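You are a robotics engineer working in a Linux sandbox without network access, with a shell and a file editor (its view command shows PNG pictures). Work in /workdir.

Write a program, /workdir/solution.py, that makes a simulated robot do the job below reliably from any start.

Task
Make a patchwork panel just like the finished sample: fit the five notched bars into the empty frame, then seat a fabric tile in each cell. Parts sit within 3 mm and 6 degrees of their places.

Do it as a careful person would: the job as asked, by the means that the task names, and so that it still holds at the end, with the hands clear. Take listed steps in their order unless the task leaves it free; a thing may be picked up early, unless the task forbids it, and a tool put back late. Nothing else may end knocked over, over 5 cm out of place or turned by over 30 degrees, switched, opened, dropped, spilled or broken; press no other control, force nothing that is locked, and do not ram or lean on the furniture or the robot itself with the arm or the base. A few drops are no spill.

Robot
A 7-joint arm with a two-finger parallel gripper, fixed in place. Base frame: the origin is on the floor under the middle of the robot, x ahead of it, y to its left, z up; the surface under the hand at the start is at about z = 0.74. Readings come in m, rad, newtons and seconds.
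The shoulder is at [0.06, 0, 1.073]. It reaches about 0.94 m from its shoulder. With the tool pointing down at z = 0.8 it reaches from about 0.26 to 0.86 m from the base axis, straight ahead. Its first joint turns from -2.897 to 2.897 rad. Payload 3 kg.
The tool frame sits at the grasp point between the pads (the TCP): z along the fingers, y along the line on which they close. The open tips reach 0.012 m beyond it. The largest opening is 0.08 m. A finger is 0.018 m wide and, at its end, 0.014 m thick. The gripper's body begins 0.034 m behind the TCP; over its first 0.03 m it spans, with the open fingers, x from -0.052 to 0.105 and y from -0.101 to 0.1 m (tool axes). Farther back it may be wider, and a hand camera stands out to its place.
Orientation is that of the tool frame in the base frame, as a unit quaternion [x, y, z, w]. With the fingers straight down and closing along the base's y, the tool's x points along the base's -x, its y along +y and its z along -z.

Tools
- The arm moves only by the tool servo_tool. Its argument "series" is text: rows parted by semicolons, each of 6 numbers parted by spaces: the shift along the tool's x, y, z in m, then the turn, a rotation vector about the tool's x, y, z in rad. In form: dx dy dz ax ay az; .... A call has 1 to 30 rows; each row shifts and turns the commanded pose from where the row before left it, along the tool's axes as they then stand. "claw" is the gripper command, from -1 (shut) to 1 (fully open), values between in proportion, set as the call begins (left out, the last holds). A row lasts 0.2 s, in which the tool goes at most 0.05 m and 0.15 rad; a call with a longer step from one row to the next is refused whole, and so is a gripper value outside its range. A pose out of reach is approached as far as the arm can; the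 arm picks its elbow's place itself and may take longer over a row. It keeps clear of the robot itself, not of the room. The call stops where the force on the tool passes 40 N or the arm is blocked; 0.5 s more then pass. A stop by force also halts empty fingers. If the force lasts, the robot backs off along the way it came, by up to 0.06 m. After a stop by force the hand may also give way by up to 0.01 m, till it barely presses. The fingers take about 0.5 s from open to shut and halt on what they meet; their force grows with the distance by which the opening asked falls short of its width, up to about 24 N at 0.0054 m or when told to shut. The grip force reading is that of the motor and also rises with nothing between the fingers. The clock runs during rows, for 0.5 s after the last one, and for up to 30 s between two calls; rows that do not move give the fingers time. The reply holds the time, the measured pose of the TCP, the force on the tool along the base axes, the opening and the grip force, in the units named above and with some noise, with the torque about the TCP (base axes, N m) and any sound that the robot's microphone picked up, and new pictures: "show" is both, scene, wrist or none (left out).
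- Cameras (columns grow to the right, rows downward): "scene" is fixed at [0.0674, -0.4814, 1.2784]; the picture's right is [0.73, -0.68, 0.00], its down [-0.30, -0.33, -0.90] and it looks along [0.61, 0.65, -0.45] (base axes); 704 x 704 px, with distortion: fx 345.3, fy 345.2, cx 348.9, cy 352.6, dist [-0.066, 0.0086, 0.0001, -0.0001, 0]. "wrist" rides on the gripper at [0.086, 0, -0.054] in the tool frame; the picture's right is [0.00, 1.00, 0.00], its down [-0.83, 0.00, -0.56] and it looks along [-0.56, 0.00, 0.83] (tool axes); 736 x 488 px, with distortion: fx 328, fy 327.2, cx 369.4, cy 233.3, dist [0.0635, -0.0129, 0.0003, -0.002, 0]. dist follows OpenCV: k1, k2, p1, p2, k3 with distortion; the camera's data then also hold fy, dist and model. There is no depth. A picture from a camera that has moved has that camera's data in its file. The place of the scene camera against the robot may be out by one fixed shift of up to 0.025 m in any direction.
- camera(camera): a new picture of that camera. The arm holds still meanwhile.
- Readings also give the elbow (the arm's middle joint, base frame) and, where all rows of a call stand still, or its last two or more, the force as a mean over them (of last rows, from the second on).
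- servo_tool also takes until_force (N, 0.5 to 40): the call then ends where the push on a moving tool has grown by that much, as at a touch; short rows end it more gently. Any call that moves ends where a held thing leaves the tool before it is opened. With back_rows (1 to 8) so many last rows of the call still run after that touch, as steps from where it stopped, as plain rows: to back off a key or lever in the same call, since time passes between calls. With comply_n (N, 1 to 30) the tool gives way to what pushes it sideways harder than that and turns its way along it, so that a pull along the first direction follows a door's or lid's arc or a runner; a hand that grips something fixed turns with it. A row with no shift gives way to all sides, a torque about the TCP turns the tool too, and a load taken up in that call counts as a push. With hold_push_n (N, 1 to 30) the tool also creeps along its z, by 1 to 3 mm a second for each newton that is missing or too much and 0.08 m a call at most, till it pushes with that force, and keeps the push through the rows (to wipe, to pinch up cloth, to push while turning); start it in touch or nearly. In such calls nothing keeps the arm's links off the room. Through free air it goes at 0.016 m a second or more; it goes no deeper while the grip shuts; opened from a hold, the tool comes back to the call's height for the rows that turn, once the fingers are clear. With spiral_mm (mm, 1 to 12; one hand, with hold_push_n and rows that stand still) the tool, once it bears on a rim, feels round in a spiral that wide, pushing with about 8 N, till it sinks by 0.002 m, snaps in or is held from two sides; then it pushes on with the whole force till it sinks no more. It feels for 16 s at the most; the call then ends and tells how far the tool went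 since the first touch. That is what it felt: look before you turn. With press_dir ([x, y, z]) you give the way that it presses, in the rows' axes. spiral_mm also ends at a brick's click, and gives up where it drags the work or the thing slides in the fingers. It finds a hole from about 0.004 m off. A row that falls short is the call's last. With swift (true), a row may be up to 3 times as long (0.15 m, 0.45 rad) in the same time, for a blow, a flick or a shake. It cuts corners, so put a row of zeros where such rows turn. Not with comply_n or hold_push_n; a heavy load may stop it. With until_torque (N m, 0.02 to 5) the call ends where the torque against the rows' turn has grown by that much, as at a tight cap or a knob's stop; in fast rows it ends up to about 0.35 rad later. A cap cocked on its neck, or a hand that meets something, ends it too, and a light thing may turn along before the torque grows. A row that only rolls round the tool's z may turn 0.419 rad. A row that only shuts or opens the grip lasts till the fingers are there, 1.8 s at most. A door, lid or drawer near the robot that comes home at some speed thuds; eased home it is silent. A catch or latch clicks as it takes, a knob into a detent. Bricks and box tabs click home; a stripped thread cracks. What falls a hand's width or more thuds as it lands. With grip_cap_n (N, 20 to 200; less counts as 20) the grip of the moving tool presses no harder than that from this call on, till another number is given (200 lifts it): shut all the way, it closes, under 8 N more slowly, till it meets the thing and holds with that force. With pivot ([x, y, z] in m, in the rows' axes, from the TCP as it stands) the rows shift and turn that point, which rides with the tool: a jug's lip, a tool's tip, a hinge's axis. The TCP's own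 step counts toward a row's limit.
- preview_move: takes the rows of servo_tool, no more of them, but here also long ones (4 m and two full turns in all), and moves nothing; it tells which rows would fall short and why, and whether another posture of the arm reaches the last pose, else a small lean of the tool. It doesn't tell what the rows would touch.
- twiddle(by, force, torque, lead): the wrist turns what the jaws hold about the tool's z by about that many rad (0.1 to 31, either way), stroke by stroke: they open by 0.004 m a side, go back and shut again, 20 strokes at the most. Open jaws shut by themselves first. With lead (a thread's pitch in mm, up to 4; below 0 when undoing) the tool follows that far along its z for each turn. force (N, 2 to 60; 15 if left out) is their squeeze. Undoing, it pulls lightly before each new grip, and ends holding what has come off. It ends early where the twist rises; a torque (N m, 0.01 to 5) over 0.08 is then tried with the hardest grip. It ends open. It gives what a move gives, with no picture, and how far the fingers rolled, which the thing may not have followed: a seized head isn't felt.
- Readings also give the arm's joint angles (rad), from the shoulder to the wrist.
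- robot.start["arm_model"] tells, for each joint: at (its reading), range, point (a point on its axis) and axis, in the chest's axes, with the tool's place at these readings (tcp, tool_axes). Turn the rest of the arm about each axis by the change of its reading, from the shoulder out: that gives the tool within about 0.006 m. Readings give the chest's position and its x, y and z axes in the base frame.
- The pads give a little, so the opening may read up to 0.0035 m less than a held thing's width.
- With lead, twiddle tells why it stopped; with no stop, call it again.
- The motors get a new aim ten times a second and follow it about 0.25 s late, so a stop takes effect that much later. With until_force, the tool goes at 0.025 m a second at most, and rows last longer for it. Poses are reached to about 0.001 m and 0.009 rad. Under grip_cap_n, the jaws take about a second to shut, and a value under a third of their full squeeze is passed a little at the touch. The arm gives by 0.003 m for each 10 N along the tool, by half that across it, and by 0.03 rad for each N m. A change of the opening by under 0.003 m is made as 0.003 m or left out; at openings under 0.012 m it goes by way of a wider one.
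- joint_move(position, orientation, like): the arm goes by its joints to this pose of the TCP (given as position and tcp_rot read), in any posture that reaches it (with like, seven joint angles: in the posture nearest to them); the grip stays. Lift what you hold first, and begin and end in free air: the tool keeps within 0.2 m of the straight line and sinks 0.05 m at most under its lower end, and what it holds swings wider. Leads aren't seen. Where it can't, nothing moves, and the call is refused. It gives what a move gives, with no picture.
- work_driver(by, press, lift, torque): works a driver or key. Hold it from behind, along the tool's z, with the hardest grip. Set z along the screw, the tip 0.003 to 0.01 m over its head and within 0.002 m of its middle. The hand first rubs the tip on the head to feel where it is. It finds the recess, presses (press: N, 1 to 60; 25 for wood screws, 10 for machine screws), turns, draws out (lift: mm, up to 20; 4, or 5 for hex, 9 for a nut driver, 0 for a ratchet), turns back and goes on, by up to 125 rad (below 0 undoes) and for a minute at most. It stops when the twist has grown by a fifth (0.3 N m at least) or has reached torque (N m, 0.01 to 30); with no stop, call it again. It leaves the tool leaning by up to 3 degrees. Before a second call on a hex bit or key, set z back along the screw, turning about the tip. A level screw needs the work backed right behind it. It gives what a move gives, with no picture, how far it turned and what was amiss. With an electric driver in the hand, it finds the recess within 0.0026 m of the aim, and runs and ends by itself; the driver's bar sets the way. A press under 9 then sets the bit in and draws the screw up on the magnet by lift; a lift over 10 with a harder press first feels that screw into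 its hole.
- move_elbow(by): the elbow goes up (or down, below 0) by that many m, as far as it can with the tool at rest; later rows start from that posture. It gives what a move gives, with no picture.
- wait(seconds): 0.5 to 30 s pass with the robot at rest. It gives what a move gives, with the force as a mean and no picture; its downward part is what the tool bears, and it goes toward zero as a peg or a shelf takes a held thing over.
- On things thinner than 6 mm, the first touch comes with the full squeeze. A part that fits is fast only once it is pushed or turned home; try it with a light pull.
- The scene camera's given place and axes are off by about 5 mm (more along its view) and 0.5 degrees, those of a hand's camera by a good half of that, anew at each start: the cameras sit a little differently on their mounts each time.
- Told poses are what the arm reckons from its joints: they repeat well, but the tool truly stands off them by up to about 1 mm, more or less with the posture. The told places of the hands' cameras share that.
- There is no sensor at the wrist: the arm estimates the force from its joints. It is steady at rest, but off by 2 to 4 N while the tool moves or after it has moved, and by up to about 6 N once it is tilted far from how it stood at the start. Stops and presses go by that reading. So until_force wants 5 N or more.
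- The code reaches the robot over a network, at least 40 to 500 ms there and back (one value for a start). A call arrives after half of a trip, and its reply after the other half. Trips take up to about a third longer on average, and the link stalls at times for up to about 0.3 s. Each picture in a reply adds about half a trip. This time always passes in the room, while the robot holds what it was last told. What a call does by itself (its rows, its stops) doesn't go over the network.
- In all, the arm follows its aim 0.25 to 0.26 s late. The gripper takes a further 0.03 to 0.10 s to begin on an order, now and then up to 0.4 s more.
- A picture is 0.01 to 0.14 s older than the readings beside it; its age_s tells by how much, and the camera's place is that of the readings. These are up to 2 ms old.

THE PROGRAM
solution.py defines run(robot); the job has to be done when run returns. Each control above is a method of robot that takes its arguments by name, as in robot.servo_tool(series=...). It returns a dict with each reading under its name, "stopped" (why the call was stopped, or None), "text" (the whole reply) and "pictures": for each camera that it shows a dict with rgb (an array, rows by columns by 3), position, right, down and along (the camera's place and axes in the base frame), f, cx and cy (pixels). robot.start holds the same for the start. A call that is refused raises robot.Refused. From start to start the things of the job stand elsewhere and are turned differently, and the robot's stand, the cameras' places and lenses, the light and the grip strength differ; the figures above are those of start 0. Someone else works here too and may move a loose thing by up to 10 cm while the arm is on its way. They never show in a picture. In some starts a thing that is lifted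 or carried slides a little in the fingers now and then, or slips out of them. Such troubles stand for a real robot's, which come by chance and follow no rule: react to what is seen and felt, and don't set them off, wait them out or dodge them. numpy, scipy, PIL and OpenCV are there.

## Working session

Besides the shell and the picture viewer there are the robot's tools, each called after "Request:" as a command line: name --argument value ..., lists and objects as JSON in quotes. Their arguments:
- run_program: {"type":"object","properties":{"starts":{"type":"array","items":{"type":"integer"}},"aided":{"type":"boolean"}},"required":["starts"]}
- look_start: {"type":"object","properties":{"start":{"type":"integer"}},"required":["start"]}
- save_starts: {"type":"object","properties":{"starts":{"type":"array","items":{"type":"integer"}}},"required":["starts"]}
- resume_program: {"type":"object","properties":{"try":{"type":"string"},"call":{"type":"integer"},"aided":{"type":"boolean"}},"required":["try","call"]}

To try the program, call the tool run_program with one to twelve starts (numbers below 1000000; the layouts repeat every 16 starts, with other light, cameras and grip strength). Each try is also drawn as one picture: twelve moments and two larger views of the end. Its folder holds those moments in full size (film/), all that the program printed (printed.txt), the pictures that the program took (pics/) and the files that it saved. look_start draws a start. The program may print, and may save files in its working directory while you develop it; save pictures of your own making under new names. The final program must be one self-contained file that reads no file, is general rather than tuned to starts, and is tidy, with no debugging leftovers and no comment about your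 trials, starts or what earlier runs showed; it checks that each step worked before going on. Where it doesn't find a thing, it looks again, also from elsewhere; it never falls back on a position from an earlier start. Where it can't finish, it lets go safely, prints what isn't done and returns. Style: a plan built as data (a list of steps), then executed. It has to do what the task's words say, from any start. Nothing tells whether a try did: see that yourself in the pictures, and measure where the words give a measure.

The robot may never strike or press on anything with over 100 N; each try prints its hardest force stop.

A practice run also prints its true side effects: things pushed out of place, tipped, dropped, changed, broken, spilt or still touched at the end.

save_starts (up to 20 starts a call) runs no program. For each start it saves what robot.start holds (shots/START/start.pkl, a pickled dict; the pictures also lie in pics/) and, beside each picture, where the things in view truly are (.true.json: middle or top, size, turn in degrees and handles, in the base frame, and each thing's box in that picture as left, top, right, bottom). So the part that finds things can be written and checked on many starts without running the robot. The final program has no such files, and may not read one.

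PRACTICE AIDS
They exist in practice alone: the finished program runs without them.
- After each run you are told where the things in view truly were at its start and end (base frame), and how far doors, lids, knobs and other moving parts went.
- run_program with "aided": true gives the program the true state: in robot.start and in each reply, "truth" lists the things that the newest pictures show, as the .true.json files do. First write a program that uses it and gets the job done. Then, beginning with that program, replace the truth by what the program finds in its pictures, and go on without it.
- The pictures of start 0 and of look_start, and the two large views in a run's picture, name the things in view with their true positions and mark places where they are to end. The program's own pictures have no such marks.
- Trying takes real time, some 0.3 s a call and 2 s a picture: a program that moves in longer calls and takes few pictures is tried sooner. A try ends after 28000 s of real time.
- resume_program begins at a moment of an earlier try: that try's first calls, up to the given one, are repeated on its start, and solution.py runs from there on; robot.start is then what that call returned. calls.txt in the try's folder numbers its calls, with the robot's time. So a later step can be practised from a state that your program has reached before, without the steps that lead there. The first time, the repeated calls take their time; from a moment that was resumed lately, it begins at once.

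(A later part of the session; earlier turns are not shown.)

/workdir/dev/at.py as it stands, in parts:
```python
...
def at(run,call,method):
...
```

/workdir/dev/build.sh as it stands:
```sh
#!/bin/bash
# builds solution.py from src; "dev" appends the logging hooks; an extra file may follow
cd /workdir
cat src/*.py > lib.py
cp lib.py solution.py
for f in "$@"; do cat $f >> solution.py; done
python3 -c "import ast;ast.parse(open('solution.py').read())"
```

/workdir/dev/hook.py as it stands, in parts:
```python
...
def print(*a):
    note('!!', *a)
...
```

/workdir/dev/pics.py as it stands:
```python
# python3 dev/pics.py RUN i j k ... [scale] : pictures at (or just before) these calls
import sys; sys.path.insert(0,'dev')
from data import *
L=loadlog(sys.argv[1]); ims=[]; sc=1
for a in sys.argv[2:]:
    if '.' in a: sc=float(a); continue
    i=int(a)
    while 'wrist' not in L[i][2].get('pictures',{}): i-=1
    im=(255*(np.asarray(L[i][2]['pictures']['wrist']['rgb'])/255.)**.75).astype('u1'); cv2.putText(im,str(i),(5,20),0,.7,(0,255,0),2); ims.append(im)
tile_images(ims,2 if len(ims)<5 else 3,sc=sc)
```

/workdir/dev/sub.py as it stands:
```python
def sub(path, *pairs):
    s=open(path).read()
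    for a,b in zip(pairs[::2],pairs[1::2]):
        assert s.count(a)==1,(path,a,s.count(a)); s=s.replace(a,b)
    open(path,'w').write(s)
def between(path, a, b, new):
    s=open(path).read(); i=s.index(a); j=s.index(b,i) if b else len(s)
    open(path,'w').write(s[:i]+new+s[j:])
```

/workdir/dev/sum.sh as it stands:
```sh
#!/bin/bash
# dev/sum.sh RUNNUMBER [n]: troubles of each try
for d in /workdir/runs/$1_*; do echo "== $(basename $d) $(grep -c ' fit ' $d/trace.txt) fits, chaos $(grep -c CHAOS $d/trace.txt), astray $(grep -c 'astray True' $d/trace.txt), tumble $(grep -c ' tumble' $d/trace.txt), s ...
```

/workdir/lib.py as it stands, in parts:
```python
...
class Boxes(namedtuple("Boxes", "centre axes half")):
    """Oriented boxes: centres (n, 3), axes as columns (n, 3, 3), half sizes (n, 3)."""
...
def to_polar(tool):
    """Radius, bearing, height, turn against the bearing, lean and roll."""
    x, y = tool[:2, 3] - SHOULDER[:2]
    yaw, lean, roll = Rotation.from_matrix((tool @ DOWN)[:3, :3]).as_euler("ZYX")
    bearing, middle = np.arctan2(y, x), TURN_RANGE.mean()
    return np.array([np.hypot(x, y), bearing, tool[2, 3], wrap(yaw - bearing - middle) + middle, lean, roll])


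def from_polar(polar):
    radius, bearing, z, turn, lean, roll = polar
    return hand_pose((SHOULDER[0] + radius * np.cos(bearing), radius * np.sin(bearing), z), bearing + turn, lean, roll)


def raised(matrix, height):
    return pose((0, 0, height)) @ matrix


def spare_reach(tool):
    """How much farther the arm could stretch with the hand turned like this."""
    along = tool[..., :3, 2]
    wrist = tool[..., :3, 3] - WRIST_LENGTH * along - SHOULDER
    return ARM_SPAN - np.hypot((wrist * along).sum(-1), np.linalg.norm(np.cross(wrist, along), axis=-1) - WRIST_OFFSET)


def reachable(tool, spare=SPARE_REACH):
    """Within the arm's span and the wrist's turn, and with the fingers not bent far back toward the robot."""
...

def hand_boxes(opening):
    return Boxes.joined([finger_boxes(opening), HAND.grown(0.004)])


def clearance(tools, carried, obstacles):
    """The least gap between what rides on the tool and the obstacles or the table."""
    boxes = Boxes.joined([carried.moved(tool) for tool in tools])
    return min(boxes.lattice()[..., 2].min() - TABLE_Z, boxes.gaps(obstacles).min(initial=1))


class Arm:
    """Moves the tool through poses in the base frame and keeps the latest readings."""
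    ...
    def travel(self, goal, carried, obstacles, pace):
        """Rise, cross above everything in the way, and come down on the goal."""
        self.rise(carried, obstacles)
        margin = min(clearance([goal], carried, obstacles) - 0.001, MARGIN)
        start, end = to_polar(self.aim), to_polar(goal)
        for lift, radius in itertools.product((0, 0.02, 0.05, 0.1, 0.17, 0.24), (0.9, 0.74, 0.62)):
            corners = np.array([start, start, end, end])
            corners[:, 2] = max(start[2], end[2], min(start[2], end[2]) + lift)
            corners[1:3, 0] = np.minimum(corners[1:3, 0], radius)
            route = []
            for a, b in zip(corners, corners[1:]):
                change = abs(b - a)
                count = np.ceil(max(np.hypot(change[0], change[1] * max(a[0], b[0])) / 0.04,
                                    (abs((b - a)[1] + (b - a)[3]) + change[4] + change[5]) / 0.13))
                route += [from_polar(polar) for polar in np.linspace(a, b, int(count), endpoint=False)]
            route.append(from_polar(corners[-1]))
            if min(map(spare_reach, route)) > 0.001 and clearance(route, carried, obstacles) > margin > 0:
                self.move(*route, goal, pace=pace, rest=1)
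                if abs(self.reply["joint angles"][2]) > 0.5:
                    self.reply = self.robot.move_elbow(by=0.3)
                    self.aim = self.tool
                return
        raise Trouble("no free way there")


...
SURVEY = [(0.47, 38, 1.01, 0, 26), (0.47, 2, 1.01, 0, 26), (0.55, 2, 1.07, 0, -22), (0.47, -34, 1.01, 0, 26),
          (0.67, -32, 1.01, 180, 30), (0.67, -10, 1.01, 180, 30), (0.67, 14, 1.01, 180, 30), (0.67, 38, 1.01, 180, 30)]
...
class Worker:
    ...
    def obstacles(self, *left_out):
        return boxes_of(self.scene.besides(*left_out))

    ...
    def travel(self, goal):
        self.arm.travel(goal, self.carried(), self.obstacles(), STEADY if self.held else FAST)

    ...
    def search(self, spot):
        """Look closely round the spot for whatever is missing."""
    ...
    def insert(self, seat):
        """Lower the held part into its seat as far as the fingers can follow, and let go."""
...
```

Request:
run_program --starts '[67,79,58,50,52,53]'

```text
start 67: the program ran to its end; ended at 944 s after 542 calls; force stops 0; side effects: none; picture: runs/034_start67/film.png
truly, at the start (base frame, m): empty panel frame middle [0.663, 0.109, 0.752], turned 0.0 degrees; long lattice bar middle [0.725, 0.366, 0.762], turned -85.0 degrees; long lattice bar middle [0.768, 0.379, 0.747], turned 104.0 degrees; short lattice bar middle [0.645, 0.36, 0.762], turned -85.0 degrees; short lattice bar middle [0.605, 0.357, 0.762], turned -85.0 degrees; short lattice bar middle [0.566, 0.354, 0.762], turned -85.0 degrees; red fabric tile middle [0.668, -0.099, 0.752], turned 33.0 degrees; two-colour fabric tile middle [0.469, -0.072, 0.752], turned 47.0 degrees; two-colour fabric tile middle [0.721, -0.179,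 0.752], turned 161.0 degrees; red fabric tile middle [0.836, -0.221, 0.752], turned -159.0 degrees; yellow fabric tile middle [0.476, 0.196, 0.752], turned -105.0 degrees; blue fabric tile middle [0.799, -0.377, 0.752], turned 4.0 degrees; blue fabric tile middle [0.52, 0.526, 0.752], turned -24.0 degrees; yellow fabric tile middle [0.737, -0.29, 0.752], turned 174.0 degrees; red fabric tile middle [0.445, -0.247, 0.752], turned 70.0 degrees; two-colour fabric tile middle [0.555, -0.059, 0.752], turned -134.0 degrees
truly, at the end (base frame, m):

start 79: the program ran to its end; ended at 835 s after 508 calls; force stops 0; side effects: none; picture: runs/034_start79/film.png
truly, at the start (base frame, m): empty panel frame middle [0.739, 0.045, 0.752], turned -74.0 degrees; long lattice bar middle [0.597, 0.436, 0.747], turned -104.0 degrees; long lattice bar middle [0.577, 0.136, 0.747], turned 96.0 degrees; short lattice bar middle [0.842, 0.326, 0.762], turned -118.0 degrees; short lattice bar middle [0.806, 0.345, 0.762], turned -118.0 degrees; short lattice bar middle [0.771, 0.363, 0.762], turned -118.0 degrees; red fabric tile middle [0.557, -0.196, 0.752], turned 136.0 degrees; two-colour fabric tile middle [0.759, -0.162, 0.752], turned -101.0 degrees; two-colour fabric tile middle [0.412, -0.092, 0.752], turned 140.0 degrees; red fabric tile middle [0.548, -0.05, 0.752], turned -72.0 degrees; yellow fabric tile middle [0.396, 0.027, 0.752], turned 36.0 degrees; blue fabric tile middle [0.399, -0.232, 0.752], turned 79.0 degrees; blue fabric tile middle [0.508, 0.04, 0.752], turned 94.0 degrees; yellow fabric tile middle [0.721, -0.399, 0.752], turned -134.0 degrees; red fabric tile middle [0.603, -0.419, 0.752], turned -27.0 degrees; two-colour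 fabric tile middle [0.761, -0.297, 0.752], turned -12.0 degrees
truly, at the end (base frame, m):

start 58: the program ran to its end; ended at 953 s after 600 calls; force stops 0; side effects: none; picture: runs/034_start58/film.png
truly, at the start (base frame, m): empty panel frame middle [0.675, -0.016, 0.752], turned -175.0 degrees; long lattice bar middle [0.867, 0.306, 0.762], turned -100.0 degrees; long lattice bar middle [0.828, 0.314, 0.762], turned -100.0 degrees; short lattice bar middle [0.789, 0.321, 0.762], turned -100.0 degrees; short lattice bar middle [0.749, 0.328, 0.762], turned -100.0 degrees; short lattice bar middle [0.71, 0.335, 0.762], turned -100.0 degrees; red fabric tile middle [0.442, 0.104, 0.752], turned -161.0 degrees; two-colour fabric tile middle [0.347, -0.257, 0.752], turned 85.0 degrees; two-colour fabric tile middle [0.873, -0.251, 0.752], turned -29.0 degrees; red fabric tile middle [0.52, -0.232, 0.752], turned -160.0 degrees; yellow fabric tile middle [0.451, 0.324, 0.752], turned -159.0 degrees; blue fabric tile middle [0.624, -0.425, 0.752], turned -123.0 degrees; blue fabric tile middle [0.619, 0.518, 0.752], turned 30.0 degrees; yellow fabric tile middle [0.695, -0.188, 0.752], turned -5.0 degrees; red fabric tile middle [0.487, -0.392, 0.752], turned 127.0 degrees; two-colour fabric tile middle [0.777, -0.222, 0.752], turned 40.0 degrees
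truly, at the end (base frame, m):

start 50: the program ran to its end; ended at 836 s after 515 calls; force stops 0; side effects: none; picture: runs/034_start50/film.png
truly, at the start (base frame, m): empty panel frame middle [0.71, 0.17, 0.752], turned -90.0 degrees; long lattice bar middle [0.608, 0.325, 0.747], turned 4.0 degrees; long lattice bar middle [0.566, 0.602, 0.747], turned -7.0 degrees; short lattice bar middle [0.723, 0.445, 0.762], turned -95.0 degrees; short lattice bar middle [0.684, 0.448, 0.762], turned -95.0 degrees; short lattice bar middle [0.644, 0.452, 0.762], turned -95.0 degrees; red fabric tile middle [0.648, -0.033, 0.752], turned -145.0 degrees; two-colour fabric tile middle [0.758, -0.135, 0.752], turned -109.0 degrees; two-colour fabric tile middle [0.611, -0.149, 0.752], turned -84.0 degrees; red fabric tile middle [0.871, -0.119, 0.752], turned -82.0 degrees; yellow fabric tile middle [0.542, 0.416, 0.752], turned 65.0 degrees; blue fabric tile middle [0.438, 0.056, 0.752], turned -168.0 degrees; blue fabric tile middle [0.545, 0.094, 0.752], turned -6.0 degrees; yellow fabric tile middle [0.589, -0.248, 0.752], turned 101.0 degrees; red fabric tile middle [0.778, -0.269, 0.752], turned 56.0 degrees; two-colour fabric tile middle [0.511, -0.074, 0.752], turned -91.0 degrees
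truly, at the end (base frame, m):

start 52: the program ran to its end; ended at 149 s after 48 calls; force stops 0; side effects: none; picture: runs/034_start52/film.png
truly, at the start (base frame, m): empty panel frame middle [0.66, 0.02, 0.752], turned -90.0 degrees; long lattice bar middle [0.795, 0.319, 0.762], turned -98.0 degrees; long lattice bar middle [0.86, 0.335, 0.747], turned 63.0 degrees; short lattice bar middle [0.715, 0.33, 0.762], turned -98.0 degrees; short lattice bar middle [0.676, 0.336, 0.762], turned -98.0 degrees; short lattice bar middle [0.636, 0.341, 0.762], turned -98.0 degrees; red fabric tile middle [0.362, -0.209, 0.752], turned -74.0 degrees; two-colour fabric tile middle [0.819, -0.421, 0.752], turned 26.0 degrees; two-colour fabric tile middle [0.657, -0.346, 0.752], turned -5.0 degrees; red fabric tile middle [0.544, -0.367, 0.752], turned -160.0 degrees; yellow fabric tile middle [0.421, 0.236, 0.752], turned -83.0 degrees; blue fabric tile middle [0.49, 0.011, 0.752], turned -77.0 degrees; blue fabric tile middle [0.574, 0.512, 0.752], turned -82.0 degrees; yellow fabric tile middle [0.441, -0.151, 0.752], turned -30.0 degrees; red fabric tile middle [0.62, -0.157, 0.752], turned -48.0 degrees; two-colour fabric tile middle [0.643, -0.26, 0.752], turned 128.0 degrees
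truly, at the end (base frame, m): empty panel frame middle [0.66, 0.02, 0.752], turned -90.0 degrees; long lattice bar middle [0.795, 0.319, 0.762], turned -98.0 degrees; long lattice bar middle [0.86, 0.335, 0.747], turned 63.0 degrees; short lattice bar middle [0.715, 0.33, 0.762], turned -98.0 degrees; short lattice bar middle [0.676, 0.336, 0.762], turned -98.0 degrees; short lattice bar middle [0.636, 0.341, 0.762], turned -98.0 degrees; red fabric tile middle [0.362, -0.209, 0.752], turned -74.0 degrees; two-colour fabric tile middle [0.819, -0.421, 0.752], turned 26.0 degrees; two-colour fabric tile middle [0.657, -0.346, 0.752], turned -5.0 degrees; red fabric tile middle [0.544, -0.367, 0.752], turned -160.0 degrees; yellow fabric tile middle [0.421, 0.236, 0.752], turned -83.0 degrees; blue fabric tile middle [0.49, 0.011, 0.752], turned -77.0 degrees; blue fabric tile middle [0.574, 0.512, 0.752], turned -82.0 degrees; yellow fabric tile middle [0.441, -0.151, 0.752], turned -30.0 degrees; red fabric tile middle [0.62, -0.157, 0.752], turned -48.0 degrees; two-colour fabric tile middle [0.643, -0.26, 0.752], turned 128.0 degrees

start 53: the program ran to its end; ended at 1159 s after 573 calls; force stops 0; side effects: none; picture: runs/034_start53/film.png
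truly, at the start (base frame, m): empty panel frame middle [0.664, 0.088, 0.752], turned -96.0 degrees; long lattice bar middle [0.817, 0.423, 0.747], turned 100.0 degrees; long lattice bar middle [0.697, 0.356, 0.762], turned -116.0 degrees; short lattice bar middle [0.661, 0.374, 0.762], turned -116.0 degrees; short lattice bar middle [0.625, 0.392, 0.762], turned -116.0 degrees; short lattice bar middle [0.589, 0.41, 0.762], turned -116.0 degrees; red fabric tile middle [0.694, -0.194, 0.752], turned 1.0 degrees; two-colour fabric tile middle [0.843, -0.251, 0.752], turned 165.0 degrees; two-colour fabric tile middle [0.764, -0.128, 0.752], turned 6.0 degrees; red fabric tile middle [0.603, -0.303, 0.752], turned -107.0 degrees; yellow fabric tile middle [0.488, 0.407, 0.752], turned 70.0 degrees; blue fabric tile middle [0.669, -0.428, 0.752], turned 91.0 degrees; blue fabric tile middle [0.453, 0.049, 0.752], turned -85.0 degrees; yellow fabric tile middle [0.298, -0.22, 0.752], turned 159.0 degrees; red fabric tile middle [0.475, -0.098, 0.752], turned -156.0 degrees; two-colour fabric tile middle [0.456, -0.31, 0.752], turned 101.0 degrees
truly, at the end (base frame, m):
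```

```bash
cd /workdir && dev/sum.sh 034 8; cut -c1-220 runs/034_start52/trace.txt | head -70
```

```text
== 034_start50 17 fits, chaos 0, astray 0, tumble 0, stand 0, survey 1,  515 END clock 835.8 cpu 39
 515 !! The panel is finished.
== 034_start52 12 fits, chaos 0, astray 0, tumble 0, stand 0, survey 2,   48 END clock 148.9 cpu 42
  47 !! long bar 1: no free way there
  47 !! long bar 1: no free way there
  47 !! long bar 1: no free way there
  47 !! long bar 1: no free way there
  47 !! long bar 1: no free way there
  47 !! long bar 1: no free way there
  47 !! long bar 1: no free way there
  47 !! long bar 1: no free way there
== 034_start53 19 fits, chaos 0, astray 0, tumble 0, stand 0, survey 1,  573 END clock 1159.1 cpu 37
 294 !! two-colour-1,2: the fingers did not close on the part
 468 !! yellow-2,1: the part does not go in
 573 !! The panel is finished.
== 034_start58 19 fits, chaos 0, astray 1, tumble 0, stand 0, survey 1,  600 END clock 953.1 cpu 67
 417 !! red-3,4: stopped in row 30: the held thing left the tool
 541 !! blue-2,2: stopped in row 23: the held thing left the tool
 600 !! The panel is finished.
== 034_start67 17 fits, chaos 0, astray 0, tumble 0, stand 0, survey 1,  542 END clock 944.0 cpu 39
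 542 !! The panel is finished.
== 034_start79 17 fits, chaos 0, astray 0, tumble 0, stand 0, survey 1,  508 END clock 835.1 cpu 27
 508 !! The panel is finished.
   0 explore
   0  survey
  28  update gone new easel(0.841 0.023 0.740 -1) frame(0.660 0.019 0.740 -90) rack(0.712 0.330 0.740 82) long(0.794 0.318 0.755 82) short(0.717 0.348 0.755 82) short(0.631 0.349 0.755 82) long(0.860 0.334 0.740 63) yell
  30 take_stock
  30  survey
  47  forget short(0.631 0.349 0.755 82)
  47  update gone short(0.631 0.349 0.755 82) new short(0.675 0.335 0.755 82) short(0.636 0.341 0.755 82)
  47 fit long
  47  move_aside long(0.794 0.318 0.755 82)
  47   pick long(0.794 0.318 0.755 82) grip([-0.  1. 16.] o25 ypr[ 0. -1. -0.])
  47 !! long bar 1: no free way there
  47 recover
  47  take_stock
  47 fit long
  47  move_aside long(0.794 0.318 0.755 82)
  47   pick long(0.794 0.318 0.755 82) grip([-0.  1. 16.] o25 ypr[ 0. -1. -0.])
  47 !! long bar 1: no free way there
  47 recover
  47  take_stock
  47 fit long
  47  move_aside long(0.794 0.318 0.755 82)
  47   pick long(0.794 0.318 0.755 82) grip([-0.  1. 16.] o25 ypr[ 0. -1. -0.])
  47 !! long bar 1: no free way there
  47 recover
  47  take_stock
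  47 fit long
  47  move_aside long(0.794 0.318 0.755 82)
  47   pick long(0.794 0.318 0.755 82) grip([-0.  1. 16.] o25 ypr[ 0. -1. -0.])
  47 !! long bar 1: no free way there
  47 recover
  47  take_stock
  47 fit long
  47  move_aside long(0.794 0.318 0.755 82)
  47   pick long(0.794 0.318 0.755 82) grip([-0.  1. 16.] o25 ypr[ 0. -1. -0.])
  47 !! long bar 1: no free way there
  47 recover
  47  take_stock
  47 fit long
  47  move_aside long(0.794 0.318 0.755 82)
  47   pick long(0.794 0.318 0.755 82) grip([-0.  1. 16.] o25 ypr[ 0. -1. -0.])
  47 !! long bar 1: no free way there
  47 recover
  47  take_stock
  47 fit long
  47  move_aside long(0.794 0.318 0.755 82)
  47   pick long(0.794 0.318 0.755 82) grip([-0.  1. 16.] o25 ypr[ 0. -1. -0.])
  47 !! long bar 1: no free way there
  47 recover
  47  take_stock
  47 fit long
  47  move_aside long(0.794 0.318 0.755 82)
  47   pick long(0.794 0.318 0.755 82) grip([-0.  1. 16.] o25 ypr[ 0. -1. -0.])
  47 !! long bar 1: no free way there
  47 recover
  47  take_stock
  47 fit long
  47  move_aside long(0.794 0.318 0.755 82)
  47   pick long(0.794 0.318 0.755 82) grip([-0.  1. 16.] o25 ypr[ 0. -1. -0.])
  47 !! long bar 1: no free way there
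  47 recover
  47  take_stock
  47 fit long
  47  move_aside long(0.794 0.318 0.755 82)
  47   pick long(0.794 0.318 0.755 82) grip([-0.  1. 16.] o25 ypr[ 0. -1. -0.])
  47 !! long bar 1: no free way there
  47 recover
  47  take_stock
  47 fit long
  47  move_aside long(0.794 0.318 0.755 82)
  47   pick long(0.794 0.318 0.755 82) grip([-0.  1. 16.] o25 ypr[ 0. -1. -0.])
```

```bash
cd /workdir && grep -B32 -A22 'does not go in' runs/034_start53/trace.txt | cut -c1-170; cat dev/at.py
```

```text
 399  pick red(0.693 -0.194 0.740 1) grip([ 0.  0. 20.] o64 ypr[90.  0.  0.])
 409   measure_held -> 1.00 w47.2 [-0.0 0.7 0.2 | -3 -0 2]
 409  insert
 411   sight -> 0.98 0.82 [-0.5 0.6 38.7 | 4 -8 -5] hand [-0.0 -0.1 -0.1 | 1 -0 1] F[-0.4, 0.3, 1.3]
 413   sight -> 0.97 0.81 [0.3 0.3 17.4 | 1 3 -3] hand [-0.0 -0.1 -0.1 | 1 -0 2] F[0.0, -0.8, 2.3]
 414   lower -> -0.1
 414   let_go 0.05
 417  press red(0.616 0.178 0.750 -6)
 420   STOP stopped in row 13: touch [-1.6, 0.0, 2.6] 0.0
 421 fit yellow
 421  pick yellow(0.298 -0.220 0.740 -21) grip([ 0.  0. 20.] o64 ypr[90.  0.  0.])
 433   measure_held -> 1.00 w47.2 [-0.0 -0.6 -0.2 | -6 -0 1]
 433  insert
 436   sight -> 0.98 0.77 [0.4 0.2 39.6 | 5 5 5] hand [0.0 -0.0 0.0 | 2 0 0] F[-0.6, 0.0, 0.7]
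 438   sight -> 0.90 0.72 [-0.0 -0.5 16.7 | 5 -1 -0] hand [0.1 0.0 0.0 | 6 0 0] F[1.5, 0.6, 0.9]
 440   sight -> 0.91 0.74 [-0.1 -0.5 16.7 | 6 -1 0] hand [0.0 0.1 0.0 | 6 0 1] F[1.4, 0.6, 0.8]
 442   sight -> 0.91 0.73 [-0.1 -0.5 16.8 | -7 -4 1] hand [0.0 0.0 0.0 | 6 0 1] F[0.4, -0.6, -0.1]
 443   lower -> 3.5
 445   sight -> 0.93 0.82 [0.1 0.8 16.9 | -5 -3 -1] hand [0.1 0.0 0.0 | 5 0 1] F[-0.5, -0.7, -0.2]
 447   sight -> 0.93 0.72 [0.3 -1.0 17.1 | -5 -3 -0] hand [0.0 0.0 0.0 | 6 0 1] F[-0.4, -0.1, 0.1]
 449   sight -> 0.91 0.79 [-0.5 -0.5 17.0 | 7 1 -0] hand [0.0 0.0 0.0 | 6 1 1] F[-0.6, 0.6, 2.1]
 451   sight -> 0.91 0.80 [-0.1 0.3 17.0 | -0 5 0] hand [0.0 0.0 0.0 | 5 1 1] F[0.0, 0.0, 0.7]
 452    STOP stopped in row 5: touch [-1.6, -0.6, 3.8] 0.0472
 453   lower -> 3.6
 455   sight -> 0.91 0.74 [1.2 -0.6 18.0 | -2 -0 -2] hand [0.0 0.0 0.0 | 5 1 1] F[-0.1, -1.2, 0.2]
 457   sight -> 0.95 0.80 [0.0 0.3 17.0 | -1 -0 -1] hand [0.0 0.1 0.0 | 6 1 1] F[-0.9, -0.6, 1.0]
 458   lower -> 3.6
 460   sight -> 0.93 0.75 [0.1 0.7 16.5 | -5 -1 6] hand [0.0 0.1 0.0 | 7 1 1] F[-0.4, 0.6, 0.3]
 462   sight -> 0.95 0.69 [-0.6 -0.7 16.9 | 2 -6 -3] hand [0.0 0.1 0.0 | 7 1 1] F[-0.8, -0.5, 0.5]
 464   sight -> 0.91 0.74 [-0.1 -0.6 16.9 | 1 2 -2] hand [0.1 0.1 0.0 | 7 1 1] F[-1.2, -0.5, 0.6]
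 466   sight -> 0.91 0.74 [0.4 0.3 16.9 | 1 2 -2] hand [0.0 0.1 0.0 | 7 1 1] F[-1.5, 0.3, 0.3]
 467   lower -> 4.2
 468 !! yellow tile in row 2, column 1: the part does not go in
 468 recover
 469  take_stock
 469  park
 473    STOP stopped in row 17: touch [-0.6, -0.4, -0.3] 0.0472
 474    STOP stopped in row 2: touch [-0.6, -1.0, 1.3] 0.0472
 474   lower -> 1.8
 474   let_go 0.06
 477 fit yellow
 477  pick yellow(0.585 -0.095 0.740 -96) grip([ 0.  0. 20.] o64 ypr[90.  0.  0.])
 489   measure_held -> 0.96 w47.2 [0.0 0.2 0.3 | 3 0 0]
 489  insert
 491   sight -> 0.96 0.74 [0.4 0.5 39.8 | 5 3 3] hand [0.0 0.0 -0.0 | -0 0 0] F[-1.8, -0.2, 2.1]
 493   sight -> 0.93 0.81 [0.1 0.1 17.1 | 2 -4 3] hand [-0.0 0.0 0.1 | 2 0 0] F[0.3, 0.5, -0.1]
 494   lower -> -0.6
 494   let_go 0.05
 497  press yellow(0.654 0.003 0.750 -96)
 500   STOP stopped in row 13: touch [-1.0, 0.7, 3.3] 0.0
 501 fit blue
 501  pick blue(0.453 0.049 0.740 5) grip([ 0.  0. 20.] o64 ypr[0. 0. 0.])
 512   measure_held -> 0.88 w47.2 [0.5 -0.0 0.2 | -0 2 3]
 512  insert
 514   sight -> 0.89 0.73 [-0.5 0.2 33.1 | 0 15 4] hand [-0.3 0.0 -6.5 | 0 20 -1] F[1.1, 0.2, 0.5]
# at(RUN, call, method): replay the run's own solution.py until the first use of Worker.method at or after that call
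import sys; sys.path.insert(0,'/workdir/dev')
from replay import *
import pickle
def at(run,call,method):
    m=load(f'/workdir/runs/{run}/solution.py'); r=Replay(run); m.LOG=r
    f=getattr(m.Worker,method)
    class Got(BaseException): pass
    def g(w,*a,**k):
        if r.i>=call: raise Got(w,a)
        return f(w,*a,**k)
    setattr(m.Worker,method,g)
    try: m._run(r)
    except Got as e:
        setattr(m.Worker,method,f); return m,e.args[0],e.args[1]
```

```bash
cd /workdir && cp lib.py /tmp/lib_old.py && python3 - <<'E'
import sys; sys.path.insert(0,'dev')
from sub import *
between('src/f_arm.py', "        start, end = to_polar(self.aim), to_polar(goal)\n", "            if min(map(spare_reach, route))", "        for route in routes(self.aim, goal):\n")
sub('src/f_arm.py',
"""def hand_boxes(opening):
""", '''def routes(start, goal):
    """Ways up, across and down to the goal, each a list of poses: ever higher, and ever nearer to the robot."""
    start, end = to_polar(start), to_polar(goal)
    for lift, radius in itertools.product((0, 0.02, 0.05, 0.1, 0.17, 0.24), (0.9, 0.74, 0.62)):
        corners = np.array([start, start, end, end])
        corners[:, 2] = np.maximum(corners[:, 2], min(start[2], end[2]) + lift)
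        corners[1:3, 2] = corners[:, 2].max()
        corners[1:3, 0] = np.minimum(corners[1:3, 0], radius)
        route = []
        for a, b in zip(corners, corners[1:]):
            change = b - a
            shift = np.linalg.norm(change[:3] * (1, max(a[0], b[0]), 1))
            turn = abs(change[1] + change[3]) + abs(change[4]) + abs(change[5])
            route += list(np.linspace(a, b, int(np.ceil(max(shift / 0.04, turn / 0.13))), endpoint=False))
        yield [from_polar(polar) for polar in (*route, corners[-1])]


def hand_boxes(opening):
''')
E
dev/build.sh dev/hook.py; sed -n '/def travel/,$p' src/f_arm.py | head -20
cat > /tmp/tr.py <<'E'
import sys; sys.path.insert(0,'dev'); sys.path.insert(0,'/tmp')
from at import *
import lib, lib_old, numpy as np, time
m,w,a=at('034_start52',47,'pick')
ob=w.obstacles(); rng=np.random.default_rng(0)
def rp():
    while True:
        if rng.random()<.3:
            r,b,z,t,l=lib.SURVEY[rng.integers(8)]; return lib.from_polar([r,np.radians(b),z,np.radians(t),np.radians(l),0])
        far=rng.random()<.7
        t=lib.from_polar([rng.uniform(.72,.9) if far else rng.uniform(.25,.75),rng.uniform(-.8,.8),rng.uniform(.755,.78),rng.uniform(-1.8,3.4),rng.normal()*.3,rng.normal()*.1])
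        if lib.reachable(t) and (not far or lib.spare_reach(t)<.02) and lib.clearance([t],lib.hand_boxes(.03),lib.Boxes(*ob))>.0015: return lib.raised(t,.06)
class A:
    def __init__(s,L,aim): s.aim=aim; s.reply={'joint angles':[0]*7}; s.L=L
    def rise(s,*a): pass
    def move(s,*g,**k): s.n=len(g)
bad={lib:0,lib_old:0}; n={lib:0,lib_old:0}
for i in range(600):
    s,g=rp(),rp()
    if lib.clearance([s],lib.hand_boxes(.03),lib.Boxes(*ob))<.014: continue
    for L in bad:
        a=A(L,s)
        try: L.Arm.travel(a,g,L.hand_boxes(.03),L.Boxes(*ob),L.FAST); n[L]+=a.n
        except L.Trouble:
            bad[L]+=1
            if L is lib: print(np.round(lib.to_polar(s),2),np.round(lib.to_polar(g),2),round(lib.spare_reach(s),4),round(lib.spare_reach(g),4), round(lib.clearance([g],lib.hand_boxes(.03),lib.Boxes(*ob)),4))
print(list(bad.values()),list(n.values()))
E
python3 /tmp/tr.py 2>&1 | tail -30
```

```text
    def travel(self, goal, carried, obstacles, pace):
        """Rise, cross above everything in the way, and come down on the goal."""
        self.rise(carried, obstacles)
        margin = min(clearance([goal], carried, obstacles) - 0.001, MARGIN)
        for route in routes(self.aim, goal):
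            if min(map(spare_reach, route)) > 0.001 and clearance(route, carried, obstacles) > margin > 0:
                self.move(*route, goal, pace=pace, rest=1)
                if abs(self.reply["joint angles"][2]) > 0.5:
                    self.reply = self.robot.move_elbow(by=0.3)
                    self.aim = self.tool
                return
        raise Trouble("no free way there")


[0, 15] [14777, 12980]
```

```bash
cd /workdir && cp -r src bak/src_035 && cat /tmp/c.py; cat dev/x_chaos.py | head -50
```

```text
CHAOS.update(P=0.55, N=7, after=12, late=0.3)

# test harness: lets carried parts fall at random points, to exercise the recovery
CHAOS = dict(P=0.45, N=6, kinds=PART_KINDS, steps=17, roll=0.0)
_follow = Arm.follow; _W = []
_init = Worker.__init__
def _init2(w, robot):
    _init(w, robot); _W.append(w); w._rng = np.random.default_rng(int(np.asarray(robot.start['pictures']['wrist']['rgb'], int).sum()) + CHAOS.get('seed', 0))
Worker.__init__ = _init2
def _follow2(arm, goals, pace=FAST, rest=0, **o):
    w = _W[0]
    if w.holding() and len(goals) > 2 and not w.held.is_astray and w.held.kind in CHAOS['kinds'] and CHAOS['N'] > 0 and sum(b.seat is not None for b in w.scene.bodies) >= CHAOS.get('after', 0) and w._rng.random() < CHAOS['P']:
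        CHAOS['N'] -= 1; n = int(len(goals) * w._rng.random() ** CHAOS.get('late', 0.6)) + 1
        note('CHAOS', w.held.kind, n, len(goals)); _follow(arm, goals[:n], pace)
        if CHAOS['roll']: _follow(arm, [raised(arm.aim, .03) @ rolled(CHAOS['roll'])], pace)
        arm.servo([np.zeros(6)] * 2, claw=1); arm.servo([np.zeros(6)] * 2, claw=-1)
        if CHAOS['roll']: _follow(arm, [arm.aim @ rolled(-CHAOS['roll'])], pace)
        arm.reply = dict(arm.reply, stopped='chaos'); return False
    return _follow(arm, goals, pace, rest, **o)
Arm.follow = _follow2
_make_plan = make_plan
def execute(worker, plan):
    worker.stock.update(step.kind for step in plan); worker.take_stock()
    for step in plan[:CHAOS['steps']]: persist(worker, step.name, worker.fit, step.kind, step.seat)
    worker.inspect(); note('left', len(still_to_do(worker, plan)))
```

Request:
run_program --starts '[52,68,55,57,59,60]'

```text
start 52: the program ran to its end; ended at 1440 s after 737 calls; force stops 0; side effects: none; picture: runs/035_start52/film.png
truly, at the start (base frame, m): empty panel frame middle [0.66, 0.02, 0.752], turned -90.0 degrees; long lattice bar middle [0.795, 0.319, 0.762], turned -98.0 degrees; long lattice bar middle [0.86, 0.335, 0.747], turned 63.0 degrees; short lattice bar middle [0.715, 0.33, 0.762], turned -98.0 degrees; short lattice bar middle [0.676, 0.336, 0.762], turned -98.0 degrees; short lattice bar middle [0.636, 0.341, 0.762], turned -98.0 degrees; red fabric tile middle [0.362, -0.209, 0.752], turned -74.0 degrees; two-colour fabric tile middle [0.819, -0.421, 0.752], turned 26.0 degrees; two-colour fabric tile middle [0.657, -0.346, 0.752], turned -5.0 degrees; red fabric tile middle [0.544, -0.367, 0.752], turned -160.0 degrees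; yellow fabric tile middle [0.421, 0.236, 0.752], turned -83.0 degrees; blue fabric tile middle [0.49, 0.011, 0.752], turned -77.0 degrees; blue fabric tile middle [0.574, 0.512, 0.752], turned -82.0 degrees; yellow fabric tile middle [0.441, -0.151, 0.752], turned -30.0 degrees; red fabric tile middle [0.62, -0.157, 0.752], turned -48.0 degrees; two-colour fabric tile middle [0.643, -0.26, 0.752], turned 128.0 degrees
truly, at the end (base frame, m):

start 68: the program ran to its end; ended at 1097 s after 387 calls; force stops 0; side effects: none; picture: runs/035_start68/film.png
truly, at the start (base frame, m): empty panel frame middle [0.66, 0.02, 0.752], turned -90.0 degrees; long lattice bar middle [0.794, 0.319, 0.762], turned -98.0 degrees; long lattice bar middle [0.86, 0.335, 0.747], turned 64.0 degrees; short lattice bar middle [0.715, 0.33, 0.762], turned -98.0 degrees; short lattice bar middle [0.676, 0.336, 0.762], turned -98.0 degrees; short lattice bar middle [0.636, 0.342, 0.762], turned -98.0 degrees; red fabric tile middle [0.362, -0.209, 0.752], turned -74.0 degrees; two-colour fabric tile middle [0.82, -0.421, 0.752], turned 26.0 degrees; two-colour fabric tile middle [0.657, -0.346, 0.752], turned -4.0 degrees; red fabric tile middle [0.544, -0.367, 0.752], turned -160.0 degrees; yellow fabric tile middle [0.42, 0.236, 0.752], turned -83.0 degrees; blue fabric tile middle [0.49, 0.011, 0.752], turned -77.0 degrees; blue fabric tile middle [0.574, 0.512, 0.752], turned -82.0 degrees; yellow fabric tile middle [0.441, -0.151, 0.752], turned -30.0 degrees; red fabric tile middle [0.62, -0.157, 0.752], turned -48.0 degrees; two-colour fabric tile middle [0.643, -0.259, 0.752], turned 128.0 degrees
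truly, at the end (base frame, m): empty panel frame middle [0.66, 0.02, 0.752], turned -90.0 degrees; long lattice bar middle [0.631, 0.02, 0.757], turned -90.0 degrees; long lattice bar middle [0.943, 0.31, 0.747], turned 68.0 degrees; short lattice bar middle [0.715, 0.33, 0.762], turned -98.0 degrees; short lattice bar middle [0.676, 0.336, 0.762], turned -98.0 degrees; short lattice bar middle [0.636, 0.342, 0.762], turned -98.0 degrees; red fabric tile middle [0.362, -0.209, 0.752], turned -74.0 degrees; two-colour fabric tile middle [0.82, -0.421, 0.752], turned 26.0 degrees; two-colour fabric tile middle [0.657, -0.346, 0.752], turned -4.0 degrees; red fabric tile middle [0.544, -0.367, 0.752], turned -160.0 degrees; yellow fabric tile middle [0.42, 0.236, 0.752], turned -83.0 degrees; blue fabric tile middle [0.49, 0.011, 0.752], turned -77.0 degrees; blue fabric tile middle [0.574, 0.512, 0.752], turned -82.0 degrees; yellow fabric tile middle [0.441, -0.151, 0.752], turned -30.0 degrees; red fabric tile middle [0.62, -0.157, 0.752], turned -48.0 degrees; two-colour fabric tile middle [0.643, -0.259, 0.752], turned 128.0 degrees

start 55: the program ran to its end; ended at 870 s after 539 calls; force stops 0; side effects: none; picture: runs/035_start55/film.png
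truly, at the start (base frame, m): empty panel frame middle [0.634, 0.091, 0.752], turned 90.0 degrees; long lattice bar middle [0.809, 0.472, 0.747], turned 91.0 degrees; long lattice bar middle [0.697, 0.436, 0.762], turned -115.0 degrees; short lattice bar middle [0.661, 0.452, 0.762], turned -115.0 degrees; short lattice bar middle [0.624, 0.469, 0.762], turned -115.0 degrees; short lattice bar middle [0.588, 0.486, 0.762], turned -115.0 degrees; red fabric tile middle [0.434, 0.013, 0.752], turned 178.0 degrees; two-colour fabric tile middle [0.675, -0.108, 0.752], turned 164.0 degrees; two-colour fabric tile middle [0.438, 0.145, 0.752], turned 90.0 degrees; red fabric tile middle [0.789, -0.084, 0.752], turned 17.0 degrees; yellow fabric tile middle [0.316, 0.315, 0.752], turned -99.0 degrees; blue fabric tile middle [0.571, -0.128, 0.752], turned -28.0 degrees; blue fabric tile middle [0.87, 0.255, 0.752], turned 103.0 degrees; yellow fabric tile middle [0.601, -0.242, 0.752], turned 26.0 degrees; red fabric tile middle [0.343, -0.202, 0.752], turned -144.0 degrees; two-colour fabric tile middle [0.459, -0.255, 0.752], turned 41.0 degrees
truly, at the end (base frame, m):

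start 57: the program ran to its end; ended at 878 s after 507 calls; force stops 0; side effects: none; picture: runs/035_start57/film.png
truly, at the start (base frame, m): empty panel frame middle [0.681, -0.055, 0.752], turned -7.0 degrees; long lattice bar middle [0.834, 0.212, 0.762], turned -97.0 degrees; long lattice bar middle [0.899, 0.249, 0.747], turned -88.0 degrees; short lattice bar middle [0.755, 0.221, 0.762], turned -97.0 degrees; short lattice bar middle [0.715, 0.226, 0.762], turned -97.0 degrees; short lattice bar middle [0.676, 0.231, 0.762], turned -97.0 degrees; red fabric tile middle [0.809, -0.253, 0.752], turned -141.0 degrees; two-colour fabric tile middle [0.713, -0.232, 0.752], turned 110.0 degrees; two-colour fabric tile middle [0.426, -0.387, 0.752], turned 135.0 degrees; red fabric tile middle [0.436, -0.162, 0.752], turned -69.0 degrees; yellow fabric tile middle [0.595, 0.375, 0.752], turned 140.0 degrees; blue fabric tile middle [0.475, -0.086, 0.752], turned 0.0 degrees; blue fabric tile middle [0.34, 0.209, 0.752], turned -155.0 degrees; yellow fabric tile middle [0.659, -0.368, 0.752], turned -17.0 degrees; red fabric tile middle [0.754, -0.363, 0.752], turned -79.0 degrees; two-colour fabric tile middle [0.622, -0.255, 0.752], turned -119.0 degrees
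truly, at the end (base frame, m):

start 59: the program ran to its end; ended at 1047 s after 606 calls; force stops 0; side effects: none; picture: runs/035_start59/film.png
truly, at the start (base frame, m): empty panel frame middle [0.673, 0.106, 0.752], turned 15.0 degrees; long lattice bar middle [0.849, 0.365, 0.747], turned -125.0 degrees; long lattice bar middle [0.433, 0.26, 0.747], turned 1.0 degrees; short lattice bar middle [0.691, 0.371, 0.762], turned -90.0 degrees; short lattice bar middle [0.651, 0.371, 0.762], turned -90.0 degrees; short lattice bar middle [0.611, 0.37, 0.762], turned -90.0 degrees; red fabric tile middle [0.438, -0.07, 0.752], turned -139.0 degrees; two-colour fabric tile middle [0.792, -0.215, 0.752], turned 97.0 degrees; two-colour fabric tile middle [0.699, -0.417, 0.752], turned 147.0 degrees; red fabric tile middle [0.713, -0.165, 0.752], turned 142.0 degrees; yellow fabric tile middle [0.448, 0.32, 0.752], turned -58.0 degrees; blue fabric tile middle [0.635, -0.143, 0.752], turned 5.0 degrees; blue fabric tile middle [0.416, 0.188, 0.752], turned 101.0 degrees; yellow fabric tile middle [0.445, -0.237, 0.752], turned 95.0 degrees; red fabric tile middle [0.598, -0.254, 0.752], turned -150.0 degrees; two-colour fabric tile middle [0.863, -0.304, 0.752], turned 0.0 degrees
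truly, at the end (base frame, m):

start 60: the program ran to its end; ended at 902 s after 538 calls; force stops 0; side effects: none; picture: runs/035_start60/film.png
truly, at the start (base frame, m): empty panel frame middle [0.477, 0.027, 0.752], turned 57.0 degrees; long lattice bar middle [0.765, 0.326, 0.762], turned -84.0 degrees; long lattice bar middle [0.725, 0.322, 0.762], turned -84.0 degrees; short lattice bar middle [0.686, 0.318, 0.762], turned -84.0 degrees; short lattice bar middle [0.646, 0.313, 0.762], turned -84.0 degrees; short lattice bar middle [0.606, 0.309, 0.762], turned -84.0 degrees; red fabric tile middle [0.685, -0.016, 0.752], turned 153.0 degrees; two-colour fabric tile middle [0.671, -0.352, 0.752], turned 85.0 degrees; two-colour fabric tile middle [0.484, -0.183, 0.752], turned 61.0 degrees; red fabric tile middle [0.764, -0.437, 0.752], turned 151.0 degrees; yellow fabric tile middle [0.468, 0.28, 0.752], turned 77.0 degrees; blue fabric tile middle [0.377, -0.205, 0.752], turned 122.0 degrees; blue fabric tile middle [0.569, 0.471, 0.752], turned -86.0 degrees; yellow fabric tile middle [0.864, -0.26, 0.752], turned -128.0 degrees; red fabric tile middle [0.776, -0.137, 0.752], turned 6.0 degrees; two-colour fabric tile middle [0.472, -0.335, 0.752], turned 48.0 degrees
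truly, at the end (base frame, m):
```

```bash
cd /workdir && dev/sum.sh 035 14; echo; grep -v sight runs/035_start68/trace.txt | cut -c1-150 | head -75
```

```text
== 035_start52 21 fits, chaos 0, astray 1, tumble 0, stand 0, survey 2,  737 END clock 1439.4 cpu 169
 182 !! long bar 1: there is no room for the fingers
 332 !! short bar 3: no such part is in sight
 470 !! two-colour-1,2: stopped in row 4: the held thing left the tool
 583 !! red-3,4: stopped in row 8: the held thing left the tool
 737 !! The panel is finished.
== 035_start55 18 fits, chaos 0, astray 0, tumble 0, stand 0, survey 1,  539 END clock 869.8 cpu 33
 190 !! red-1,1: stopped in row 8: the held thing left the tool
 539 !! The panel is finished.
== 035_start57 17 fits, chaos 0, astray 0, tumble 0, stand 0, survey 1,  507 END clock 877.5 cpu 31
 507 !! The panel is finished.
== 035_start59 19 fits, chaos 0, astray 0, tumble 0, stand 0, survey 1,  606 END clock 1046.6 cpu 42
 307 !! two-colour-3,3: the part does not go in
 446 !! red-1,4: the fingers did not close on the part
 606 !! The panel is finished.
== 035_start60 18 fits, chaos 0, astray 0, tumble 0, stand 0, survey 1,  538 END clock 902.1 cpu 33
 194 !! red-3,1: the part is not where it was
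 538 !! The panel is finished.
== 035_start68 13 fits, chaos 0, astray 0, tumble 0, stand 0, survey 11,  387 END clock 1096.6 cpu 646
  81 !! long bar 2: the fingers did not close on the part
  92 !! long bar 2: the part cannot be taken where it lies
 119 !! long bar 2: the part cannot be taken where it lies
 147 !! long bar 2: the part cannot be taken where it lies
 176 !! long bar 2: the part cannot be taken where it lies
 206 !! long bar 2: the part cannot be taken where it lies
 236 !! long bar 2: the part cannot be taken where it lies
 266 !! long bar 2: the part cannot be taken where it lies
 296 !! long bar 2: the part cannot be taken where it lies
 326 !! long bar 2: the part cannot be taken where it lies
 356 !! long bar 2: the part cannot be taken where it lies
 386 !! long bar 2: the part cannot be taken where it lies
 386 !! Stopped: gave up on long bar 2. Not done: long bar 2, short bar 1, short bar 2, short bar 3, red-1,1, red tile i

   0 explore
   0  survey
  27  update gone new easel(0.841 0.026 0.740 -1) frame(0.659 0.020 0.740 -90) rack(0.711 0.331 0.740 82) long(0.792 0.319 0.755 82) short(0.714 0.330
  29 take_stock
  29 fit long
  29  move_aside long(0.792 0.319 0.755 82)
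  29   pick long(0.792 0.319 0.755 82) grip([-0. -0. 16.] o24 ypr[ 0. -1. -0.])
  41    measure_held -> 0.89 w7.6 [0.4 0.3 -1.1 | -0 -2 -2]
  41   park
  45    lower -> 1.1
  45    let_go 0.02
  48  pick long(0.410 0.405 0.740 82) grip([ 0.  0. 15.] o24 ypr[0. 0. 0.])
  58   measure_held -> 0.99 w7.6 [0.3 0.3 -0.7 | -0 -0 -3]
  58  insert
  63   lower -> -0.0
  63   let_go 0.02
  67  press long(0.631 0.020 0.750 90)
  70   STOP stopped in row 13: touch [-0.1, 0.1, 2.3] 0.0
  71 fit long
  71  move_aside long(0.859 0.335 0.740 64)
  71   pick long(0.859 0.335 0.740 64) grip([-26.   0.  18.] o24 ypr[ -1. -24.  -1.])
  81    forget long(0.858 0.335 0.740 64)
  81 !! long bar 2: the fingers did not close on the part
  81 recover
  81  take_stock
  81   search
  92    add_any_part long
  92    add_any_part -> long(0.942 0.311 0.740 68) astray False
  92 fit long
  92  move_aside long(0.942 0.311 0.740 68)
  92  make_room long(0.942 0.311 0.740 68)
  92  forget long(0.942 0.311 0.740 68)
  92 !! long bar 2: the part cannot be taken where it lies
  92 recover
  92  take_stock
  92   search
  92   survey
 109   forget short(0.677 0.353 0.755 82)
 109   update gone short(0.677 0.353 0.755 82) new short(0.675 0.336 0.755 82)
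 109   search
 119    add_any_part long
 119    add_any_part -> long(0.942 0.311 0.740 69) astray False
 119 fit long
 119  move_aside long(0.942 0.311 0.740 69)
 119  make_room long(0.942 0.311 0.740 69)
 119  forget long(0.942 0.311 0.740 69)
 119 !! long bar 2: the part cannot be taken where it lies
 119 recover
 119  take_stock
 119   search
 119   survey
 137   forget short(0.675 0.336 0.755 82)
 137   update gone short(0.675 0.336 0.755 82) new short(0.675 0.336 0.755 82)
 137   search
 147    add_any_part long
 147    add_any_part -> long(0.942 0.311 0.740 69) astray False
 147 fit long
 147  move_aside long(0.942 0.311 0.740 69)
 147  make_room long(0.942 0.311 0.740 69)
 147  forget long(0.942 0.311 0.740 69)
 147 !! long bar 2: the part cannot be taken where it lies
 147 recover
 147  take_stock
 147   search
 147   survey
 166   forget short(0.675 0.336 0.755 82)
 166   update gone short(0.675 0.336 0.755 82) new short(0.675 0.335 0.755 82)
 166   search
 176    add_any_part long
 176    add_any_part -> long(0.942 0.311 0.740 68) astray False
 176 fit long
 176  move_aside long(0.942 0.311 0.740 68)
 176  make_room long(0.942 0.311 0.740 68)
 176  forget long(0.942 0.311 0.740 68)
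 176 !! long bar 2: the part cannot be taken where it lies
```

```bash
cd /workdir && cat > /tmp/mv.py <<'E'
import glob,re,numpy as np
seen=set(); n=0
for f in sorted(glob.glob('runs/0*/trace.txt')):
    L=open(f).read().split('\n'); n+=1
    for i,l in enumerate(L):
        if '!!' in l and ('did not close' in l or 'not where it was' in l):
            m=re.search(r'forget (\S+)\((\S+) (\S+) (\S+) (\S+?)[ )]',L[i-1])
            if not m: continue
            k=m.group(1); a=np.array([float(m.group(2)),float(m.group(3))])
            for x in L[i+1:i+14]:
                m2=re.search(r'(?:pick|->|move_aside) '+k+r'\((\S+) (\S+) (\S+) (\S+?)[ )]',x)
                if m2:
                    b=np.array([float(m2.group(1)),float(m2.group(2))]); d=np.linalg.norm(a-b)
                    key=(f.split('_')[1][:8],k)
                    if .02<d<.12 and key not in seen:
                        seen.add(key); print(f[5:16],k,a,b,'d %.3f'%d,'r %.3f -> %.3f'%(np.hypot(a[0]-.06,a[1]),np.hypot(b[0]-.06,b[1])),m.group(5),m2.group(4), 'close' if 'close' in l else 'seen')
                    break
print(n)
E
python3 /tmp/mv.py; python3 dev/pics.py 035_start68 78 86 1.0
```

```text
025_start30 red [ 0.537 -0.043] [ 0.459 -0.048] d 0.078 r 0.479 -> 0.402 -167 -77 seen
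027_start25 long [0.498 0.187] [0.502 0.207] d 0.020 r 0.476 -> 0.488 79 79 close
030_start24 blue [ 0.663 -0.319] [ 0.63  -0.381] d 0.070 r 0.682 -> 0.686 85 176 close
031_start34 two-colour [ 0.511 -0.073] [ 0.591 -0.019] d 0.097 r 0.457 -> 0.531 89 80 seen
031_start37 red [ 0.475 -0.098] [ 0.398 -0.131] d 0.084 r 0.426 -> 0.362 24 -155 close
032_start46 two-colour [ 0.408 -0.319] [ 0.386 -0.224] d 0.098 r 0.472 -> 0.396 -67 -72 seen
032_start47 blue [ 0.4   -0.233] [ 0.356 -0.313] d 0.091 r 0.412 -> 0.431 -11 166 close
032_start49 yellow [0.592 0.449] [0.673 0.477] d 0.086 r 0.696 -> 0.777 7 98 close
033_start54 long [0.858 0.369] [0.879 0.371] d 0.021 r 0.879 -> 0.899 -74 83 close
033_start63 red [ 0.603 -0.417] [ 0.621 -0.474] d 0.060 r 0.685 -> 0.734 -26 150 seen
034_start53 two-colour [ 0.763 -0.129] [ 0.834 -0.14 ] d 0.072 r 0.715 -> 0.787 -174 -168 close
035_start59 red [ 0.598 -0.254] [ 0.545 -0.299] d 0.070 r 0.595 -> 0.570 29 -68 close
035_start60 red [ 0.685 -0.015] [ 0.663 -0.085] d 0.073 r 0.625 -> 0.609 -28 -119 seen
035_start68 long [0.858 0.335] [0.942 0.311] d 0.087 r 0.865 -> 0.935 64 68 close
99
```

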